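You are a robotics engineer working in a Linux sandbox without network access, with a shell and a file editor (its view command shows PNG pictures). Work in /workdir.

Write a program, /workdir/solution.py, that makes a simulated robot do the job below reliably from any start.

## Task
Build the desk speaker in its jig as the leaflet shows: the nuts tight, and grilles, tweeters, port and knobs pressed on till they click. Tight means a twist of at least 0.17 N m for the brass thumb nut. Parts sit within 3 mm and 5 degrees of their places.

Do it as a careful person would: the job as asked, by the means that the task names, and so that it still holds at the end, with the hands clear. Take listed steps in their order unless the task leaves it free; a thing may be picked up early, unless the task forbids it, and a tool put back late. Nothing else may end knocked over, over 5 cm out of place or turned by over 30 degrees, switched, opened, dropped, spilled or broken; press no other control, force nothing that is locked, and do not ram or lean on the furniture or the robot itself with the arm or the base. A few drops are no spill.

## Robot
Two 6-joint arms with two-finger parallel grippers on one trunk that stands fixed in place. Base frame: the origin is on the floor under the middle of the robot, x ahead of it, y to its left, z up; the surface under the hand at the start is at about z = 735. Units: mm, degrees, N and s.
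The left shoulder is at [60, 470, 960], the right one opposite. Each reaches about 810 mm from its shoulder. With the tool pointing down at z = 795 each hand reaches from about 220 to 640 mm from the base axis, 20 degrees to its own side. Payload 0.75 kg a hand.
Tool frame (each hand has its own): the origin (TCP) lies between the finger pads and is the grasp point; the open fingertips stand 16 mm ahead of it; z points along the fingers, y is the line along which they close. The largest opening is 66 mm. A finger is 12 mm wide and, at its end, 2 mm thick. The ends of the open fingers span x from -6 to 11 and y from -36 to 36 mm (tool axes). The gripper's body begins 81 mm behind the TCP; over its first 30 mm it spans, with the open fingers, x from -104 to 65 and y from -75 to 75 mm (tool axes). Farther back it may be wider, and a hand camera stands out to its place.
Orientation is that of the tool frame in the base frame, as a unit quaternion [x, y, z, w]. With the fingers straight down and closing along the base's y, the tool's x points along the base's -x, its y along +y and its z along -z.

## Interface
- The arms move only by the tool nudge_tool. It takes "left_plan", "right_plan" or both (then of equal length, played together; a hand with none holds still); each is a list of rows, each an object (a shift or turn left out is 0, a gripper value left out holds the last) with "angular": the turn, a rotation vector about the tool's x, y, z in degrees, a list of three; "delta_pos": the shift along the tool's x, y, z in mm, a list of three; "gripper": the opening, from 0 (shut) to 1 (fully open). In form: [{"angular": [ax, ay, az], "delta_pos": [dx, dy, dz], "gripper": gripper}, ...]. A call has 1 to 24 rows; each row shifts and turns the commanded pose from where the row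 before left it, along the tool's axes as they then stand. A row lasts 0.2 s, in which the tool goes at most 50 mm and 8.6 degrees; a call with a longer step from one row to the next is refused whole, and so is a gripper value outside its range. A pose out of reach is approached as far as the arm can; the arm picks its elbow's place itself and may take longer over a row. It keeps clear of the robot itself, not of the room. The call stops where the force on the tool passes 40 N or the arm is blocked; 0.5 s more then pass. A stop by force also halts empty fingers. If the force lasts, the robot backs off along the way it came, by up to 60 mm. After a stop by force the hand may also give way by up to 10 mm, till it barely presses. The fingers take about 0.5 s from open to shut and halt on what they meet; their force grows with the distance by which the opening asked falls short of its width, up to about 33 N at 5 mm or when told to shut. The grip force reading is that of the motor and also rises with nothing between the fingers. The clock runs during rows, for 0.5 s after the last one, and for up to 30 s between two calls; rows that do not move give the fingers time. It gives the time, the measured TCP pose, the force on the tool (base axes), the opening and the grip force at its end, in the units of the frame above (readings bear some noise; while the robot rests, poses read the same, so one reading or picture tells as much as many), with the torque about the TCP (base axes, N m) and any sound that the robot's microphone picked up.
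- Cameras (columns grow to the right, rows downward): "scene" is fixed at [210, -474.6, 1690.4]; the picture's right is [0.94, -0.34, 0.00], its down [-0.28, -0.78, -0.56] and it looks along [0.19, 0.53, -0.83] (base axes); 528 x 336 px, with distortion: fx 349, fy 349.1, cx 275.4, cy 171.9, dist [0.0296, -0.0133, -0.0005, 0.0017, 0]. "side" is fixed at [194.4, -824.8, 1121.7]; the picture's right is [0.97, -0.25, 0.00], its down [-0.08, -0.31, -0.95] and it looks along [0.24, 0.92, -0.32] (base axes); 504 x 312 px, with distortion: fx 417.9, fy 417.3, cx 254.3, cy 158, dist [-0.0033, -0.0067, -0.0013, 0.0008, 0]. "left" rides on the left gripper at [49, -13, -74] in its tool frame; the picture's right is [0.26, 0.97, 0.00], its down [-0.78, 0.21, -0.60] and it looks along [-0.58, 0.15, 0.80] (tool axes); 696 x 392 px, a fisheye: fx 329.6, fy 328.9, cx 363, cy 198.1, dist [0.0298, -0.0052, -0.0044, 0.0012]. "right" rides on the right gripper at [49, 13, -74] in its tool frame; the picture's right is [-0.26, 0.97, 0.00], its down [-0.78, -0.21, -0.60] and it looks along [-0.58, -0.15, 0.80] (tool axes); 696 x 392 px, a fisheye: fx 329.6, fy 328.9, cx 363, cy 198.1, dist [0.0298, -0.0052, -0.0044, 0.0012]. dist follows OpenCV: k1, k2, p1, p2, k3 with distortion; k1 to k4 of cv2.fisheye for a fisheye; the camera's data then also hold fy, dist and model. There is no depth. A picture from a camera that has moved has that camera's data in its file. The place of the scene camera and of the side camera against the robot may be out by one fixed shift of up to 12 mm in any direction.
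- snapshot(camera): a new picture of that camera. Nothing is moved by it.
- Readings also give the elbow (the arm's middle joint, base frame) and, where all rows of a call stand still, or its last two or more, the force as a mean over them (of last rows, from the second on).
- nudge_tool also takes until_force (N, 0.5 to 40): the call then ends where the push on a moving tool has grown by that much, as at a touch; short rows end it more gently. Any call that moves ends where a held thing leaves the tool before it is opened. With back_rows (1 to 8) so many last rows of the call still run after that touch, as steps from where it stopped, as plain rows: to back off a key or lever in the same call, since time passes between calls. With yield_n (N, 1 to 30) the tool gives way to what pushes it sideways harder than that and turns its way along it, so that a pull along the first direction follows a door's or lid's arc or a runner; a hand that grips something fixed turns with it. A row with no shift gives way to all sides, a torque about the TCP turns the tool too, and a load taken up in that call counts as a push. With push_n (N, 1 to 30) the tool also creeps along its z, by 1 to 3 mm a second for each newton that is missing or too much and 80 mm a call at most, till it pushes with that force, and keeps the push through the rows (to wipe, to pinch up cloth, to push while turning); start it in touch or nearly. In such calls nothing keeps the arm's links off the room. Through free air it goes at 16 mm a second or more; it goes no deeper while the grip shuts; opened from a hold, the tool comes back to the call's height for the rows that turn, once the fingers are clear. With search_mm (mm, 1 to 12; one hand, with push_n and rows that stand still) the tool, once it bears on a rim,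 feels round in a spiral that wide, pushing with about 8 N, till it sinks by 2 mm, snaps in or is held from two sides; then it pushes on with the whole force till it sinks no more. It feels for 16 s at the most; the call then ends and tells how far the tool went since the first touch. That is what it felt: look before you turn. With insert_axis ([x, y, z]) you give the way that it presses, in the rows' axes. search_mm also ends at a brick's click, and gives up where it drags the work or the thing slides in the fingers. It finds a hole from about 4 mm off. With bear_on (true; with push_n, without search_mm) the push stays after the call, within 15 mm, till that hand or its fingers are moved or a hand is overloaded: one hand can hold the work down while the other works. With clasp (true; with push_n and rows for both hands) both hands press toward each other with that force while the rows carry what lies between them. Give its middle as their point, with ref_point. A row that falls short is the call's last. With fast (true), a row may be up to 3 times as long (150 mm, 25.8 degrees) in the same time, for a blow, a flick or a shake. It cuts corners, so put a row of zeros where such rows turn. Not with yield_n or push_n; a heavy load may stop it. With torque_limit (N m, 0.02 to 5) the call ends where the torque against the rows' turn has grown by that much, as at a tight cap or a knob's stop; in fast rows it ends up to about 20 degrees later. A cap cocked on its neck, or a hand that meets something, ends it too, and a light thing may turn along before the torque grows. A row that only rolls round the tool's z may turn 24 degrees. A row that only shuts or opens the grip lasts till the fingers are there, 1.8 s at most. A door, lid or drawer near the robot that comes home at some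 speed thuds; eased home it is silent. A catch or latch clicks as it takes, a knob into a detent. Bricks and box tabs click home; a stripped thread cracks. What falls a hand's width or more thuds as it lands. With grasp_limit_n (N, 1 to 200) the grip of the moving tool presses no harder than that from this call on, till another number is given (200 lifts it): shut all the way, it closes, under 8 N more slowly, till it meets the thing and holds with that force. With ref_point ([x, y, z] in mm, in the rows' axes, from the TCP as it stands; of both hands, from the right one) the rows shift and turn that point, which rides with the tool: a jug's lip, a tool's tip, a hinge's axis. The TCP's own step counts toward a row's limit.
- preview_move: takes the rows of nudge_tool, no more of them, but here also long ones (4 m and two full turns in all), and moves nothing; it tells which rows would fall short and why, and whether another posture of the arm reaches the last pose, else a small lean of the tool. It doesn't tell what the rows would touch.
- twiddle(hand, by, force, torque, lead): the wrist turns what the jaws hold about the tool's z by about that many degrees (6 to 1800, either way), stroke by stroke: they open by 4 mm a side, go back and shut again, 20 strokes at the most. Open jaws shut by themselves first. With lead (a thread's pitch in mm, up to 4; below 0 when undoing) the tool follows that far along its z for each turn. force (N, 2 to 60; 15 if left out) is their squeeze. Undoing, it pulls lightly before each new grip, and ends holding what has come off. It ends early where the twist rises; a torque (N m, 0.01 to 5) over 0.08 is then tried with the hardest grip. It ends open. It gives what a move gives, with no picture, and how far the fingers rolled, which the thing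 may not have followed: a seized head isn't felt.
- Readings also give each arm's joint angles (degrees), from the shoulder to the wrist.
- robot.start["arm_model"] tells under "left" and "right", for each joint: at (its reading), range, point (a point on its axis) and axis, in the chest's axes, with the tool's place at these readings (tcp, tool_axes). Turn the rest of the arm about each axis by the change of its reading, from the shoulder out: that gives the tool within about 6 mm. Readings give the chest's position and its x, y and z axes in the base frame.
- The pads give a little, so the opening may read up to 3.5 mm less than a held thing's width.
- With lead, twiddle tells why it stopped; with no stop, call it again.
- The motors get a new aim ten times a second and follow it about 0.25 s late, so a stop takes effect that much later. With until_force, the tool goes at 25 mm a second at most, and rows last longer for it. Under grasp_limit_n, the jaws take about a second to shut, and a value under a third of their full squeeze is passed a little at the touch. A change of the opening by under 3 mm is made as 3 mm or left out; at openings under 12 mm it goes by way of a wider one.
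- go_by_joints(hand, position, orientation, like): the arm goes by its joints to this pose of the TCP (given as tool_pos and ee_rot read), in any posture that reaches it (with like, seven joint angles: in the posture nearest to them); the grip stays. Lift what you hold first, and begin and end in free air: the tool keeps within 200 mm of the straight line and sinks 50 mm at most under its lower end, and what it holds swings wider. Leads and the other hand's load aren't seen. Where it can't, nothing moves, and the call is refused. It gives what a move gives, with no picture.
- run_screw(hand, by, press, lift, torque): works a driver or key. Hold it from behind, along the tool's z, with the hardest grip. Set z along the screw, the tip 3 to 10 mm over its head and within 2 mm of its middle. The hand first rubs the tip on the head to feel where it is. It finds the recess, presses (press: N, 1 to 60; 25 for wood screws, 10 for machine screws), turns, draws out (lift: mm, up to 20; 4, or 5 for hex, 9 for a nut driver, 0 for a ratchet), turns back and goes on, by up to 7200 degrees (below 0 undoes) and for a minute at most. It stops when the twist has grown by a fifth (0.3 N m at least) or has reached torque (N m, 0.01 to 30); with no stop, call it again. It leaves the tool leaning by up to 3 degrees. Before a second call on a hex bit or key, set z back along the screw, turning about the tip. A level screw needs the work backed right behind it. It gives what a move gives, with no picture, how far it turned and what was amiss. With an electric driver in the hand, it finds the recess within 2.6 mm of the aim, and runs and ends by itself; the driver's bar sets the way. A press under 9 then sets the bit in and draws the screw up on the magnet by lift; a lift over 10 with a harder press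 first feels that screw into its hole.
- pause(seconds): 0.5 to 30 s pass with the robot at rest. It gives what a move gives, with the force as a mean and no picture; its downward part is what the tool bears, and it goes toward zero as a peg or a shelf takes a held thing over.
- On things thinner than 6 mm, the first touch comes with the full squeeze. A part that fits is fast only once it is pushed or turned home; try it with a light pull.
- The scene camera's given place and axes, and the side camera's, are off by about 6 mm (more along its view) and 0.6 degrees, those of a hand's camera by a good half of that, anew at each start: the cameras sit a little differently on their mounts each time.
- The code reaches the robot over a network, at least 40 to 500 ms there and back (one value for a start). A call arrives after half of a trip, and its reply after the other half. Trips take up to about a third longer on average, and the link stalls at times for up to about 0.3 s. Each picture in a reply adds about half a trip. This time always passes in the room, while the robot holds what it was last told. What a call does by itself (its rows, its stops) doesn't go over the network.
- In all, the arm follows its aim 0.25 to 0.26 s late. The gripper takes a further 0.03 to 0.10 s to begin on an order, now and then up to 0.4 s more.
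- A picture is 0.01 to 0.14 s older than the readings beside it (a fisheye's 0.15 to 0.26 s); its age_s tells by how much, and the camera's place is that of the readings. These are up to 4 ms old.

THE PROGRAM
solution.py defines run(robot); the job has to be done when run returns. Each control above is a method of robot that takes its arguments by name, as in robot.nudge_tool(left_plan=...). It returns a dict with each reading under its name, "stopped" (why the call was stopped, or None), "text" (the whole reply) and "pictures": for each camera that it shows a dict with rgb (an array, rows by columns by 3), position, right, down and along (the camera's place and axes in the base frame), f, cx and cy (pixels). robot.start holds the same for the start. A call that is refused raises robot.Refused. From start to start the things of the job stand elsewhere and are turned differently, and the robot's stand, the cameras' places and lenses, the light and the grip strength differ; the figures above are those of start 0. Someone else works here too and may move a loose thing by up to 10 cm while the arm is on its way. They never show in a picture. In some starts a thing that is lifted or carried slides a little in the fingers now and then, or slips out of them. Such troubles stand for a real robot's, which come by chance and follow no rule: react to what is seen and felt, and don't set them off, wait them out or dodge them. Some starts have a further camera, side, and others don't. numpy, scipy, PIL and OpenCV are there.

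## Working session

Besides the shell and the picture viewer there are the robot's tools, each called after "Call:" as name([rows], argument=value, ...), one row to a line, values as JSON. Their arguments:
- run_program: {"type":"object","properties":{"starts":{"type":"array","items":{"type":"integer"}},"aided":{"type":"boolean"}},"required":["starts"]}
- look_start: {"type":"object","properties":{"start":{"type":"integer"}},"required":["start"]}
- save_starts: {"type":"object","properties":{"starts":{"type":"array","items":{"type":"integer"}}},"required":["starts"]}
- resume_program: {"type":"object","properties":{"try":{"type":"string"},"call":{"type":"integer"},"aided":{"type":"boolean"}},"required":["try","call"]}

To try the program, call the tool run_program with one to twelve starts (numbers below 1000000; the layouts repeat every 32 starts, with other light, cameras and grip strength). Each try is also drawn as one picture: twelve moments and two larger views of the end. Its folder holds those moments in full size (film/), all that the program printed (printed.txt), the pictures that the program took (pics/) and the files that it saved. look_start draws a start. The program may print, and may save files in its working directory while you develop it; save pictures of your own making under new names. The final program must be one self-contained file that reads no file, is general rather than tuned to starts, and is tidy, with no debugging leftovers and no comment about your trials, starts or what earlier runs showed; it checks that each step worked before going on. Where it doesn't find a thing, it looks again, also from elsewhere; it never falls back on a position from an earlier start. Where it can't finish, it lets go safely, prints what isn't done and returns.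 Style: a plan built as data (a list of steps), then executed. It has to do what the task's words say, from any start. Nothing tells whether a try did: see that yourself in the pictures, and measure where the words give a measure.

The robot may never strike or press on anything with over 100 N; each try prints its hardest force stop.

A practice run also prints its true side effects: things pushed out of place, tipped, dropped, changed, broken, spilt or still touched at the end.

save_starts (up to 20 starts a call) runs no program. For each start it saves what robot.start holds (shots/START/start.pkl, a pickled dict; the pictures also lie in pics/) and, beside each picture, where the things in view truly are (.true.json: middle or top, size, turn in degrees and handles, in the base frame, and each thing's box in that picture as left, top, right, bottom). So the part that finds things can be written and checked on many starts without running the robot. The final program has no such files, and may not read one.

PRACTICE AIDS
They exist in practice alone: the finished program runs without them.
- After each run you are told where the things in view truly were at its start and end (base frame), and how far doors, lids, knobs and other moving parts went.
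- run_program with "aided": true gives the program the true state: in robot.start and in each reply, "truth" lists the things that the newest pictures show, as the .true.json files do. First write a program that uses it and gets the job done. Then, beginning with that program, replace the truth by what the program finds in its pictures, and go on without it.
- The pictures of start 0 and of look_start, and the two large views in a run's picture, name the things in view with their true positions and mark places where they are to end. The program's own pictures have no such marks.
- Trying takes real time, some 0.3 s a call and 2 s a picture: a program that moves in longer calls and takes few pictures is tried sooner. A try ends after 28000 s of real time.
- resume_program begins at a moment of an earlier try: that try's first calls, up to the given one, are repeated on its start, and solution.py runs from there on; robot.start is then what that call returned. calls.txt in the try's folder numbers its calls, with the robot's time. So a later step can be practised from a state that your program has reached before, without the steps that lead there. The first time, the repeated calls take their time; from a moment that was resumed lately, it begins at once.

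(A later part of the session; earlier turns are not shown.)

```bash
cd /workdir/src; cat a_base* b_shape* c_view* d_models*
```

```text
from contextlib import suppress
from itertools import product

import cv2
import numpy as np
from scipy.spatial.transform import Rotation

cv2.setNumThreads(1)

# ---------------------------------------------------------------------------------------------
# Poses: 4 x 4 matrices, millimetres and degrees
# ---------------------------------------------------------------------------------------------

UP = np.array([0.0, 0.0, 1.0])
TABLE = 735.0


def rot_y(angle):
    c, s = np.cos(np.radians(angle)), np.sin(np.radians(angle))
    return np.array([[c, 0, s], [0, 1, 0], [-s, 0, c]])


def rot_z(angle):
    c, s = np.cos(np.radians(angle)), np.sin(np.radians(angle))
    return np.array([[c, -s, 0], [s, c, 0], [0, 0, 1]])


def rot(vector):
    return cv2.Rodrigues(np.radians(np.asarray(vector, float)))[0]


def rotvec(R):
    return Rotation.from_matrix(R).as_rotvec(degrees=True)


def pose(p=(0, 0, 0), R=None):
    T = np.eye(4)
    T[:3, 3] = p
    if R is not None:
        T[:3, :3] = R
    return T


def upright(x, y, z, yaw=0.0):
    return pose((x, y, z), rot_z(yaw))


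def inv(T):
    return pose(-T[:3, :3].T @ T[:3, 3], T[:3, :3].T)


def apply(T, points):
    return np.asarray(points, float) @ T[:3, :3].T + T[:3, 3]


def shifted(T, by):
    return pose(T[:3, 3] + by, T[:3, :3])


def lifted(T, height):
    return shifted(T, height * UP)


def turned(T, R, pivot):
    return pose(pivot + R @ (T[:3, 3] - pivot), R @ T[:3, :3])


def twisted(T, twist, pivot):
    """T turned by twist[3:] about the pivot, then shifted by twist[:3]."""
    return shifted(turned(T, rot(twist[3:]), pivot), twist[:3])


def twist_between(A, B, pivot):
    """The twist about the pivot that takes A to B."""
    D = B @ inv(A)
    return np.r_[apply(D, pivot) - pivot, rotvec(D[:3, :3])]


def yaw_of(T):
    return np.degrees(np.arctan2(T[1, 0] - T[0, 1], T[0, 0] + T[1, 1]))


def levelled(T):
    return upright(*T[:3, 3], yaw_of(T))


def tilt_of(T):
    return np.degrees(np.arccos(np.clip(T[2, 2], -1, 1)))


def wrap(angle, period=360.0):
    return (angle + period / 2) % period - period / 2


def unit(v):
    return v / np.maximum(np.linalg.norm(v, axis=-1, keepdims=True), 1e-12)


def distance(A, B):
    """The level distance between two poses."""
    return float(np.linalg.norm(A[:2, 3] - B[:2, 3]))


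# ---------------------------------------------------------------------------------------------
# Shapes: coloured boxes and upright cylinders
# ---------------------------------------------------------------------------------------------

SIDE_SHADE = 0.55


def box(x, y, z, colour, edges=True):
    return "box", np.array([sorted(x), sorted(y), sorted(z)], float).T.ravel(), colour, edges


def cylinder(x, y, z, diameter, colour, edges=True):
    return "cylinder", np.array([x, y, z[0], diameter / 2, 0, z[1]], float), colour, edges


def spot(x, y, z, diameter, colour):
    """A hole or a round patch in a top face."""
    return cylinder(x, y, (z, z + 0.02), diameter, colour)


def span(middle, size):
    return middle - size / 2, middle + size / 2


class Shape:
    """A rigid thing made of solids, with points spread along its edges.

    plain: it looks so like its surroundings that the light decides which side of an edge is the brighter."""

    ROUNDING = 0.0

    def __init__(self, solids, spacing=3.0, plain=False):
        solids = sorted(solids, key=lambda solid: solid[0])
        self.solids = solids
        self.boxes = np.array([s[1] for s in solids if s[0] == "box"]).reshape(-1, 6)
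        self.cylinders = np.array([s[1] for s in solids if s[0] == "cylinder"]).reshape(-1, 6)
        self.colours = np.array([s[2] for s in solids], float)
        self.spacing, self.plain = spacing, plain
        rows = [np.c_[points, tangents, np.full(len(points), i)]
                for i, (kind, size, _, edges) in enumerate(solids) if edges
                for points, tangents in (self._box_edges if kind == "box" else self._rims)(size)]
        self.rigid_edges = np.vstack(rows + [np.zeros((0, 7))])
        ends = np.vstack([self.boxes[:, :3], self.boxes[:, 3:]] + [
            [[x - r, y - r, z0], [x + r, y + r, z1]] for x, y, z0, r, _, z1 in self.cylinders])
        self.low, self.high = ends.min(0), ends.max(0)

    def _spread(self, start, end):
        count = max(1, int(np.linalg.norm(end - start) / self.spacing))
        along = (np.arange(count) + 0.5)[:, None] / count
        return start + along * (end - start), np.tile(unit(end - start), (count, 1))

    def _box_edges(self, size):
        for axis in range(3):
            for a in (0, 3):
                for b in (0, 3):
                    i, j = (axis + 1) % 3, (axis + 2) % 3
                    start = size[:3].copy()
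                    start[i], start[j] = size[i + a], size[j + b]
                    end = start.copy()
                    end[axis] = size[axis + 3]
                    if end[axis] - start[axis] > 1.0:
                        yield self._spread(start, end)

    def _rims(self, size):
        x, y, z0, radius, _, z1 = size
        angle = np.linspace(0, 2 * np.pi, max(10, int(2 * np.pi * radius / self.spacing)), False)
        c, s = np.cos(angle), np.sin(angle)
        for z in (z1, z0) if z1 - z0 > 0.5 else (z1,):
            yield np.c_[x + radius * c, y + radius * s, z + 0 * c], np.c_[-s, c, 0 * c]

    def edges(self, eye):
        """Rows of point, tangent and solid, with the cylinders' outlines as seen from the eye."""
        rows = [self.rigid_edges]
        for i, (x, y, z0, radius, _, z1) in enumerate(self.cylinders, len(self.boxes)):
            away = np.hypot(eye[0] - x, eye[1] - y)
            if self.solids[i][3] and z1 - z0 > 2 and away > radius * 1.2:
                for side in (-1, 1):
                    a = np.arctan2(eye[1] - y, eye[0] - x) + side * np.arccos(radius / away)
                    foot = np.array([x + radius * np.cos(a), y + radius * np.sin(a), z0])
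                    points, tangents = self._spread(foot, foot + (z1 - z0) * UP)
                    rows.append(np.c_[points, tangents, np.full(len(points), i)])
        return np.vstack(rows)

    def cast(self, eye, rays):
        """How far each ray goes till it meets the shape, and the colour there."""
        reach = np.full(len(rays), np.inf)
        colour = np.zeros((len(rays), 3))
        inverse = 1 / np.where(np.abs(rays) < 1e-9, 1e-9, rays)
        a, b = (self.low - eye) * inverse, (self.high - eye) * inverse
        near = np.flatnonzero(np.minimum(a, b).max(1) <= np.maximum(a, b).min(1))
        if not len(near):
            return reach, colour
        rays, inverse = rays[near], inverse[near]

        def slab(table, axis):
            a = np.outer(inverse[:, axis], table[:, axis] - eye[axis])
            b = np.outer(inverse[:, axis], table[:, axis + 3] - eye[axis])
            return np.minimum(a, b), np.maximum(a, b)

        (x0, x1), (y0, y1) = slab(self.boxes, 0), slab(self.boxes, 1)
        offset = self.cylinders[:, :2] - eye[:2]
        flat = np.maximum((rays[:, :2] ** 2).sum(1), 1e-12)[:, None]
        middle = rays[:, :2] @ offset.T / flat
        half = middle ** 2 - ((offset ** 2).sum(1) - self.cylinders[:, 3] ** 2) / flat
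        half = np.where(half > 0, np.sqrt(np.abs(half)), -1.0)
        side_in = np.hstack([np.maximum(x0, y0), middle - half])
        side_out = np.hstack([np.minimum(x1, y1), middle + half])
        top_in, top_out = slab(np.vstack([self.boxes, self.cylinders]), 2)
        enter = np.maximum(side_in, top_in)
        enter[(enter > np.minimum(side_out, top_out)) | (enter < 0)] = np.inf
        first = np.arange(len(rays)), enter.argmin(1)
        reach[near] = enter[first]
        shade = np.where(top_in[first] > side_in[first], 1.0, SIDE_SHADE)
        colour[near] = self.colours[first[1]] * shade[:, None]
        return reach, colour

    def seen(self, view, T, others=(), most=500):
        """The edge points in sight, with the colour step that is expected across each: zero for any."""
        rows = self.edges(apply(inv(T), view.eye))
        rows = rows[view.shows(view.project(apply(T, rows[:, :3])))]
        if len(rows) > 4 * most:
            rows = rows[np.linspace(0, len(rows) - 1, 4 * most).astype(int)]
        points = apply(T, rows[:, :3])
        pixels, normals = view.normals(points, rows[:, 3:6] @ T[:3, :3].T)
        probes = (1.3 + 1.6 * self.ROUNDING) * normals
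        rays = view.rays(np.vstack([pixels, pixels - probes, pixels + probes]))
        reach, colour, _ = cast_scene([(self, T), *others], view.eye, rays)
        reach, colour = reach.reshape(3, -1), colour.reshape(3, -1, 3)
        step = colour[2] - colour[1]
        contrast = np.linalg.norm(step, axis=1) / (np.linalg.norm(colour[1] + colour[2], axis=1) + 1)
        in_front = reach[0] > np.linalg.norm(points - view.eye, axis=1) - 0.3 - self.ROUNDING
        seen = in_front & (self.plain | (contrast > 0.06))
        step[self.plain & (contrast < 0.36)] = 0
        return rows[seen], unit(step[seen])


class Cushion(Shape):
    """A box with rounded edges."""

    ROUNDING = 2.5

    def __init__(self, length, width, height, colour):
        super().__init__([box(span(0, length), span(0, width), (0, height), colour)])
        inner = np.array([self.low + self.ROUNDING, self.high - self.ROUNDING])
        self.core = Shape([box(*inner.T, colour)], 2.0).rigid_edges

    def edges(self, eye):
        """The outline lies where the sight grazes the rounding, a crease half way round it."""
        points, tangents = self.core[:, :3], self.core[:, 3:6]
        corner = np.sign(points - (self.low + self.high) / 2) * (1 - np.abs(tangents))
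        faces_in_sight = ((eye - points) * corner > self.ROUNDING).sum(1)
        outward = unit(np.cross(eye - points, tangents))
        outward *= np.sign((outward * corner).sum(1))[:, None]
        outward[faces_in_sight == 2] = unit(corner[faces_in_sight == 2])
        return np.c_[points + self.ROUNDING * outward, self.core[:, 3:]][faces_in_sight > 0]


def cast_scene(things, eye, rays):
    """Casts rays against (shape, pose) pairs and the table: their reach, colour and thing."""
    reach = np.where(rays[:, 2] < 0, (TABLE - 0.5 - eye[2]) / np.minimum(rays[:, 2], -1e-9), 1e5)
    colour = np.tile(np.array(GREY, float), (len(rays), 1))
    which = np.full(len(rays), -1)
    for i, (shape, T) in enumerate(things):
        far, seen = shape.cast(apply(inv(T), eye), rays @ T[:3, :3])
        nearer = far < reach + (30 if i == 0 else 0) * (which < 0)
        reach[nearer], colour[nearer], which[nearer] = far[nearer], seen[nearer], i
    return reach, colour, which


# ---------------------------------------------------------------------------------------------
# Pictures, and fitting shapes to their edges
# ---------------------------------------------------------------------------------------------

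class Fit:
    """A fitted pose: how well it is pinned down, and what share of its edges was found."""

    def __init__(self, T, information=None, share=0.0, count=0):
        self.T, self.information, self.share, self.count = T, information, share, count


class View:
    """One picture of a hand's fisheye camera, with the camera's pose T."""

    def __init__(self, picture, T):
        self.T = T
        self.image = cv2.GaussianBlur(picture["rgb"].astype(np.float32), (0, 0), 0.7)
        self.focal = np.array([picture["f"], picture.get("fy", picture["f"])])
        self.centre = np.array([picture["cx"], picture["cy"]])
        self.dist = np.asarray(picture["dist"], float)
        self.size = np.array(self.image.shape[1::-1])
        self.free = np.zeros(self.image.shape[:2], np.uint8)
        cv2.circle(self.free, tuple(int(c) for c in self.centre), int(1.08 * self.focal[0]), 1, -1)
        self.free[:3] = self.free[-3:] = self.free[:, :3] = self.free[:, -3:] = 0

    @property
    def eye(self):
        return self.T[:3, 3]

    def _bent(self, angle):
        return angle * np.polyval(np.r_[self.dist[::-1], 1], angle ** 2)

    def project(self, points):
        local = (points - self.eye) @ self.T[:3, :3]
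        radius = np.maximum(np.hypot(local[..., 0], local[..., 1]), 1e-9)
        angle = np.arctan2(radius, local[..., 2])
        bent = np.where(angle < 1.4, self._bent(angle), angle + 0.1)
        return self.centre + self.focal * local[..., :2] * (bent / radius)[..., None]

    def rays(self, pixels):
        flat = (np.asarray(pixels, float) - self.centre) / self.focal
        bent = np.maximum(np.linalg.norm(flat, axis=-1), 1e-9)
        angle = bent
        for _ in range(4):
            angle = angle + bent - self._bent(angle)
        local = np.concatenate([flat * (np.sin(angle) / bent)[..., None], np.cos(angle)[..., None]], -1)
        return local @ self.T[:3, :3].T

    def on_level(self, pixels, z):
        rays = self.rays(pixels)
        return self.eye + rays * ((z - self.eye[2]) / np.minimum(rays[..., 2:], -1e-3))

    def sample(self, pixels, image=None):
        image = self.image if image is None else image
        grid = np.asarray(pixels, np.float32).reshape(len(pixels), -1, 2)
        values = cv2.remap(image, grid, None, cv2.INTER_LINEAR, borderMode=cv2.BORDER_REPLICATE)
        return values.reshape(np.shape(pixels)[:-1] + image.shape[2:])

    def shows(self, pixels):
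        u = np.clip(np.rint(pixels), 0, self.size - 1).astype(int)
        return self.free[u[..., 1], u[..., 0]] > 0

    def hide(self, corners, margin=7):
        """Takes a convex piece of the hand out of what the picture is said to show."""
        along = np.linspace(0, 1, 6)[:, None, None, None]
        pixels = self.project((corners[:, None] * along + corners[None] * (1 - along)).reshape(-1, 3))
        hull = cv2.convexHull(np.rint(pixels).astype(np.int32))
        cv2.fillConvexPoly(self.free, hull, 0)
        cv2.polylines(self.free, [hull], True, 0, margin)

    def normals(self, points, tangents):
        pixels = self.project(points)
        along = unit(self.project(points + 0.1 * tangents) - pixels)
        return pixels, np.c_[-along[:, 1], along[:, 0]]

    def edge_offsets(self, pixels, normals, steps, reach):
        """How far along its normal each edge lies in the picture, and how marked it is."""
        offsets = np.arange(-reach - 1.5, reach + 1.6, 0.5)
        line = pixels[:, None] + offsets[None, :, None] * normals[:, None]
        aside = np.c_[normals[:, 1], -normals[:, 0]][:, None]
        profile = sum(self.sample(line + k * aside) for k in (-1.2, 0, 1.2)) / 3
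        change = profile[:, 2:] - profile[:, :-2]
        size = np.linalg.norm(change, axis=2)
        agreement = np.einsum("nkc,nc->nk", change, steps) / (size + 1e-3) + ~steps.any(1)[:, None]
        slope = size * np.clip(0.25 + 1.5 * agreement, 0, 1) * self.shows(line[:, 1:-1])
        middle = slope[:, 1:-1]
        peak = (middle >= slope[:, :-2]) & (middle > slope[:, 2:])
        marked = middle / (np.linalg.norm(profile[:, 2:-2], axis=2) + 60)
< truncated lines 361-368 >
...start pose onto the picture's edges.

        leeway: how far the pose may be from the prior, as a twist about the pivot."""
        prior = start if prior is None else prior
        pivot = prior[:3, 3] if pivot is None else pivot
        stiffness = np.diag(1 / np.square(leeway)) if np.ndim(leeway) == 1 else np.linalg.inv(leeway)
        twist = twist_between(prior, start, pivot)
        for reach in reaches:
            T = twisted(prior, twist, pivot)
            rows, steps = shape.seen(self, T, others)
            if len(rows) < 6:
                return Fit(T)
            points = apply(T, rows[:, :3])
            pixels, normals = self.normals(points, rows[:, 3:6] @ T[:3, :3].T)
            offsets, marked = self.edge_offsets(pixels, normals, steps, reach)
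            pull = np.stack([((self.project(points + 0.1 * e) - pixels) * normals).sum(1) * 10
                             for e in np.eye(3)], 1)
            J = np.hstack([pull, np.radians(np.cross(points - pivot - twist[:3], pull))])
            trust = np.clip((marked - 0.012) / 0.04, 0, 1) * min(1.0, 60 / len(rows))
            change = np.zeros(6)
            for scale in np.geomspace(reach, max(0.5, reach / 6), 7):
                weight = trust / (1 + ((offsets - J @ change) / scale) ** 2) ** 2 / max(0.5, reach / 6) ** 2
                information = J.T @ (J * weight[:, None])
                change = np.linalg.solve(information + stiffness, J.T @ (weight * offsets) - stiffness @ twist)
            twist = twist_between(prior, twisted(T, change, pivot + twist[:3]), pivot)
        found = (np.abs(offsets - J @ change) < 1.0) & (marked > 0.02)
        return Fit(twisted(prior, twist, pivot), information, found.mean(), int(found.sum()))

    def best_shifts(self, shape, T, radius, others=(), count=1):
        """The shifts in the picture that lay most of the shape's edges on matching ones."""
        rows, steps = shape.seen(self, T, others, most=300)
        if len(rows) < 6:
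            return []
        pick = np.linspace(0, len(rows) - 1, min(len(rows), 250)).astype(int)
        rows, steps = rows[pick], steps[pick]
        pixels, normals = self.normals(apply(T, rows[:, :3]), rows[:, 3:6] @ T[:3, :3].T)
        soft = cv2.GaussianBlur(self.image, (0, 0), 1.5)
        scale = (self.free / (np.linalg.norm(soft, axis=2) + 60))[..., None].astype(np.float32)
        slopes = np.dstack([np.gradient(soft, axis=1) * scale, np.gradient(soft, axis=0) * scale])
        slopes = np.pad(slopes, ((radius, radius), (radius, radius), (0, 0)))
        total = np.zeros((radius + 1, radius + 1), np.float32)
        for (u, v), normal, step in zip(np.rint(pixels).astype(int), normals, steps):
            patch = slopes[v:v + 2 * radius + 1:2, u:u + 2 * radius + 1:2]
            across = patch[..., :3] * np.float32(normal[0]) + patch[..., 3:] * np.float32(normal[1])
            total += np.clip(across @ np.float32(step) if step.any() else np.abs(across).sum(2) / 2, -0.01, 0.03)
        peaks = np.argwhere(total == cv2.dilate(total, np.ones((5, 5))))
        peaks = peaks[np.argsort(-total[tuple(peaks.T)])[:count]]
        return [(total[v, u] / len(rows) / 0.03, pixels.mean(0), 2.0 * np.array([u, v]) - radius)
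                for v, u in peaks]

    def search(self, shape, prior, leeway, pivot, radius, others=(), variants=(), tries=2):
        """Fits a shape that may be far from its prior in the picture."""
        starts = []
        for T in (prior, *variants):
            for score, middle, shift in self.best_shifts(shape, T, radius, others, tries):
                a, b = self.rays([middle, middle + shift])
                starts.append((score, turned(T, rot(np.degrees(np.cross(a, b))), self.eye)))
        starts.sort(key=lambda start: -start[0])
        fits = [self.fit(shape, T, leeway, pivot, others, (12, 8, 5, 3, 2), prior) for _, T in starts[:tries]]
        return max(fits, key=lambda fit: fit.share, default=Fit(prior))


# ---------------------------------------------------------------------------------------------
# The kit. Each part's origin is the middle of its underside, its axes are the cabinet's when fitted
# ---------------------------------------------------------------------------------------------

GREY, PLY, WALNUT, SHADOW = (165, 165, 162), (235, 190, 130), (125, 85, 55), (45, 35, 25)
BLACK, BRASS, SILVER, WHITE = (35, 33, 32), (215, 165, 45), (215, 215, 215), (235, 232, 222)
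RED, GREEN, BLUE, FOAM = (200, 25, 28), (20, 125, 55), (15, 100, 200), (215, 200, 105)
STEEL = (150, 155, 147)

CABINET_FOOT = TABLE - 0.7
FLOOR, RIM, FACE, STUD_TOP, SHAFT_TOP = 8.8, 69.7, 78.7, 87.0, 89.8
END_WALL = 135.5
SIGNS = (1, -1)
STUDS = [(-50, 120), (50, 120), (-50, -120), (50, -120)]


def cabinet_solids():
    solids = [box((-61, 61), (-131, 131), (0, FLOOR), (200, 160, 110), False)]
    solids += [cylinder(x, y, (RIM, STUD_TOP), 5, SILVER) for x, y in STUDS]
    for s in SIGNS:
        solids += [box((s * 61, s * 70), (-140, 140), (0, RIM), WALNUT),
                   box((-61, 61), (s * 131, s * 140), (0, RIM), WALNUT),
                   box((s * 60.99, s * 61), (-131, 131), (FLOOR, FLOOR + 0.01), WALNUT),
                   box((-61, 61), (s * 130.99, s * 131), (FLOOR, FLOOR + 0.01), WALNUT),
                   cylinder(16, s * 21, (FLOOR, 17.7), 4, (170, 115, 20)),
                   box((-48.2, -3.8), (s * 33.9, s * 36.7), (FLOOR, 16.3), BLACK),
                   box((-48.2, -45.4), (s * 14.4, s * 36.7), (FLOOR, 16.3), BLACK),
                   box((-6.6, -3.8), (s * 14.4, s * 36.7), (FLOOR, 16.3), BLACK)]
        for u in SIGNS:
            solids += [box((u * 39.3, u * 61), (s * 109.3, s * 131), (FLOOR, RIM), PLY)]
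            solids += [box((u * 55.1, u * 61), (s * 42 + k * 3.4, s * 42 + k * 8.5), (FLOOR, 66.9), PLY)
                       for k in SIGNS]
    return solids


def baffle_solids(z=0.0):
    holes = [(-26, 0, 28)] + [(x, y, 6.3) for x, y in STUDS]
    for s in SIGNS:
        holes += [(-18, s * 78, 42), (38, s * 78, 24), (39, s * 16, 9)]
    return [box((-70, 70), (-140, 140), (z, z + 9), (245, 195, 125))] + [
        spot(x, y, z + 9, diameter, SHADOW) for x, y, diameter in holes]


def closed_cabinet_solids():
    return [box((-70, 70), (-140, 140), (0, RIM), WALNUT), *baffle_solids(RIM),
            *[cylinder(x, y, (FACE, STUD_TOP), 5, SILVER) for x, y in STUDS],
            *[cylinder(39, s * 16, (FACE, SHAFT_TOP - 1), 6, STEEL) for s in SIGNS]]


def amplifier_solids():
    solids = [box(span(0, 44.4), span(0, 56.8), (0, 1.6), GREEN), box((-19.1, -5.1), span(0, 21.6), (1.6, 20.5), BLACK)]
    for s in SIGNS:
        solids += [box(span(8, 17.3), span(s * 16, 15.3), (1.6, 24.55), (60, 130, 85), False),
                   box(span(8, 17.3), span(s * 16, 15.3), (24.55, 24.6), WHITE),
                   cylinder(8, s * 16, (24.6, 78.5), 6, STEEL), spot(8, s * 16, 80.5, 4.2, WHITE),
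                   spot(-15, s * 21, 1.6, 4.3, (75, 85, 72))]
    return solids


def pad_shape(width):
    return Cushion(78, width, 28, FOAM)


OUTWARD_PITCHES = (0, 8, 16, 20, 24, 28, 32, 40)
PITCHES = OUTWARD_PITCHES + (-10, -20, -30)


class Grip:
    """Where the fingertips go on a part, how the hand may be turned there, and what counts against it."""

    def __init__(self, point, width, yaws=(0,), pitches=PITCHES, cost=0.0):
        self.point, self.width, self.cost = np.array(point, float), width, cost
        self.turns = list(product(yaws, pitches))

    def tool(self, yaw, pitch):
        """The tool's pose in the part's axes, with the fingertips' lowest corner at the grip's height."""
        R = pointing(yaw, pitch)
        return pose(self.point + TIP_HALF_WIDTH * abs(R[2, 0]) * UP - R @ TIP, R)


class Kind:
    """A sort of part.

    outline: the height and size of its plainest rim. period: the least turn that leaves it the same.
    foot: the height that it lies at in the kit. crisp: whether its edges tell how far away it is.
    rim: the opening at which the fingertips bear on its rim, to press it home."""

    def __init__(self, name, shape, outline, colour, period, grips,
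                 foot=TABLE, weight=0.3, squeeze=200, crisp=True, rim=None):
        self.name, self.shape, self.colour = name, shape, np.array(colour, float)
        self.level, self.size, self.period, self.grips = outline[0], outline[1:], period, grips
        self.foot, self.weight, self.squeeze, self.crisp, self.rim = foot, weight, squeeze, crisp, rim
        self.round = len(self.size) == 1
        self.height = self.shape.high[2]
        self.radius = self.size[0] / 2 if self.round else float(np.hypot(*self.shape.high[:2]))
        self.middle = self.height / 2 * UP


def round_kind(name, solids, level, diameter, colour, grip_height, rim=None):
    return Kind(name, Shape(solids, 1.5), (level, diameter), colour, 15, [Grip((0, 0, grip_height), diameter)], rim=rim)


CABINET = Kind("cabinet", Shape(cabinet_solids()), (RIM, 140, 280), (150, 110, 70), 180, [])
CLOSED_CABINET = Shape(closed_cabinet_solids())
# One finger goes into the port's hole, and the more it slants, the farther forward.
BAFFLE = Kind("baffle", Shape(baffle_solids()), (9, 140, 280), PLY, 360,
              [Grip((-53.8, s * pitch / 6, pitch / 20 - 1), 32.5, (s * 90,), (pitch,))
               for s in SIGNS for pitch in (0, 8, 16, 24, 28, 32, 36)], foot=TABLE + 20, weight=2.0)
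AMPLIFIER = Kind("amplifier", Shape(amplifier_solids(), 2.0), (1.6, 44.4, 56.8), (70, 125, 85), 360,
                 [Grip((8, 0, 12), 47.4, (0, 180)), Grip((4, 0, 17), 47.4, (0, 180), cost=0.8),
                  Grip((8, 0, 62), 38, (0, 180), cost=3.5)])
BATTERY = Kind("battery", Shape([box(span(0, 34.7), span(0, 63.2), (1, 18.3), BLUE),
                                 box(span(0, 16.4), span(0, 50.8), (18.3, 18.6), WHITE)], 2.0),
               (17, 37, 66), (100, 150, 210), 180,
               [Grip((0, y, z), 37, (90,), cost=0.03 * abs(y) + 0.2 * (z - 9))
                for y in (0, 10, -10, 20, -20, 26, -26) for z in (9, 12)], weight=0.9)
# Held off its middle, a divider's near end shows to the camera.
DIVIDER = Kind("divider", Shape([box(span(0, 119.6), span(0, 5.6), (0, 60), PLY)], 2.0, plain=True),
               (60, 120.8, 6), PLY, 180,
               [Grip((-30, 0, z), 6, pitches=OUTWARD_PITCHES, cost=0.1 * (z - 35)) for z in (35, 43)],
               foot=TABLE + 5, crisp=False)
PAD = Kind("pad", pad_shape(45.5), (28, 78, 46), FOAM, 180,
           [Grip((x, 0, z), 44, cost=0.02 * abs(x) + 0.4 * (z - 18)) for x in (0, 7, -7, 14, -14) for z in (18, 21)],
           weight=0.0, squeeze=6, crisp=False)
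NUT = round_kind("nut", [cylinder(0, 0, (0, 3), 10, BRASS, False), cylinder(0, 0, (3, 12.2), 24.5, BRASS),
                         spot(0, 0, 12.2, 6, SHADOW)], 12.2, 24.5, BRASS, 3.0)
DRIVER = round_kind("driver", [cylinder(0, 0, (0, 11), 32, BLACK), cylinder(0, 0, (11, 16), 33, BLACK, False),
                               cylinder(0, 0, (16, 21), 38, BLACK, False), cylinder(0, 0, (21, 29.2), 51.5, SILVER)],
                    29.2, 51.5, SILVER, 22.0)
GRILLE = round_kind("grille", [cylinder(0, 0, (0, 14.2), 58, (45, 45, 45))], 14.2, 58, (60, 60, 60), 5.0, rim=50)
TWEETER = round_kind("tweeter", [cylinder(0, 0, (0, 10.5), 23, BLACK), cylinder(0, 0, (10.5, 19), 32.3, SILVER),
                                 spot(0, 0, 19, 21.4, (70, 68, 68))], 19, 32.3, (130, 130, 130), 11.5, rim=27)
PORT = round_kind("port", [cylinder(0, 0, (0, 35.4), 27.4, BLACK), cylinder(0, 0, (35.4, 42.1), 39, (50, 48, 46)),
                           spot(0, 0, 42.1, 26.9, (12, 12, 12))], 42.1, 39, BLACK, 35.5, rim=31)
KNOB = round_kind("knob", [cylinder(0, 0, (0, 15.5), 20.2, RED)], 15.5, 20.2, RED, 5.0, rim=8)

RACK_SLOTS = (22, -22)
RACK = Shape([box(span(0, 84), (y + s * 3.5, y + s * 13), (-5, 18), WALNUT, False) for s in SIGNS for y in RACK_SLOTS])
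FULL_RACK = Kind("divider rack", Shape(RACK.solids + [box(span(0, 120.8), span(y, 6), (0, 60), PLY) for y in RACK_SLOTS]),
                 (60, 120.8, 50), (150, 115, 70), 180, [], foot=DIVIDER.foot)
REST = Shape([box(span(0, 140), span(0, 280), (-20, -0.1), GREY)])
JIG = Shape([box((u * 45, u * 95), (s * 115, s * 165), (0, 20), PLY) for u in SIGNS for s in SIGNS])

# ---------------------------------------------------------------------------------------------
# The hand, in tool axes
# ---------------------------------------------------------------------------------------------

MIRROR = {"left": 1, "right": -1}
FULL_OPENING = 66.0
TIP = np.array([4.5, 0.0, 15.0])
TIP_HALF_WIDTH = 5.0
PINCH = TIP - 6 * UP
# Sections through a finger: z, its two ends along x, and its two faces outward of the opening.
FINGER = [(14.3, (-0.5, 9.5), (0.0, 1.8)), (-38.0, (-19.0, 20.1), (4.8, 22.9)),
          (-50.0, (-23.5, 28.0), (5.0, 36.0)), (-81.0, (-34.0, 30.0), (6.0, 38.0))]
# The undersides of the left hand's body, its far bracket and its camera: two ends as x and z, and the span along y.
HAND_FACES = [((-32, -81), (34, -81), (-75, 75)), ((-32, -105), (-104, -98), (-25, 25)),
              ((34, -86), (57, -69), (-30, 1)), ((57, -69), (76, -85), (-30, 1))]


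def finger_pieces(width):
    """The corners of the convex pieces of both fingers."""
    return [np.array([(x, s * (width / 2 + y), z) for z, xs, ys in pair for x in xs for y in ys])
            for s in SIGNS for pair in zip(FINGER, FINGER[1:])]


class FingerOutline:
    """The dark outline of the open fingers, as a hand's own camera sees it."""

    def __init__(self, width):
        (z0, x0, y0), (z1, x1, y1) = FINGER[:2]
        lines = [((x1[0], y1[0], z1), (x0[0], y0[0], z0), 18), ((x0[0], y0[0], z0), (x0[1], y0[0], z0), 4),
                 ((x0[1], y0[1] * 0.7, z0), (x1[1], y1[1], z1), 22)]
        rows = []
        for s in SIGNS:
            for start, end, count in lines:
                start, end = ((np.add(p, (0, width / 2, 0))) * (1, s, 1) for p in (start, end))
                along = np.linspace(0, 1, count + 2)[1:-1, None]
                rows.append(np.c_[start + along * (end - start), np.tile(-s * unit(end - start), (count, 1))])
        self.rows = np.vstack(rows)

    def seen(self, view, T, others=(), most=None):
        return self.rows, unit(np.ones((len(self.rows), 3)))


def hand_points(side, width):
    """Points spread over the fingers and over the underside of the hand's body."""
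    points = []
    for (z0, xs0, ys0), (z1, xs1, ys1) in zip(FINGER, FINGER[1:]):
        for s in np.linspace(0, 1, int((z0 - z1) / 3.5)):
            xs, ys = np.add(xs0, s * np.subtract(xs1, xs0)), np.add(ys0, s * np.subtract(ys1, ys0))
            points += [(x, sign * (width / 2 + y), z0 + s * (z1 - z0))
                       for x in np.linspace(*xs, 5) for y in ys for sign in SIGNS]
    for start, end, ys in HAND_FACES:
        points += [(x, MIRROR[side] * y, z) for x, z in np.linspace(start, end, 7)
                   for y in np.linspace(*ys, 5 + (ys[1] - ys[0]) // 12)]
    return np.array(points)
```

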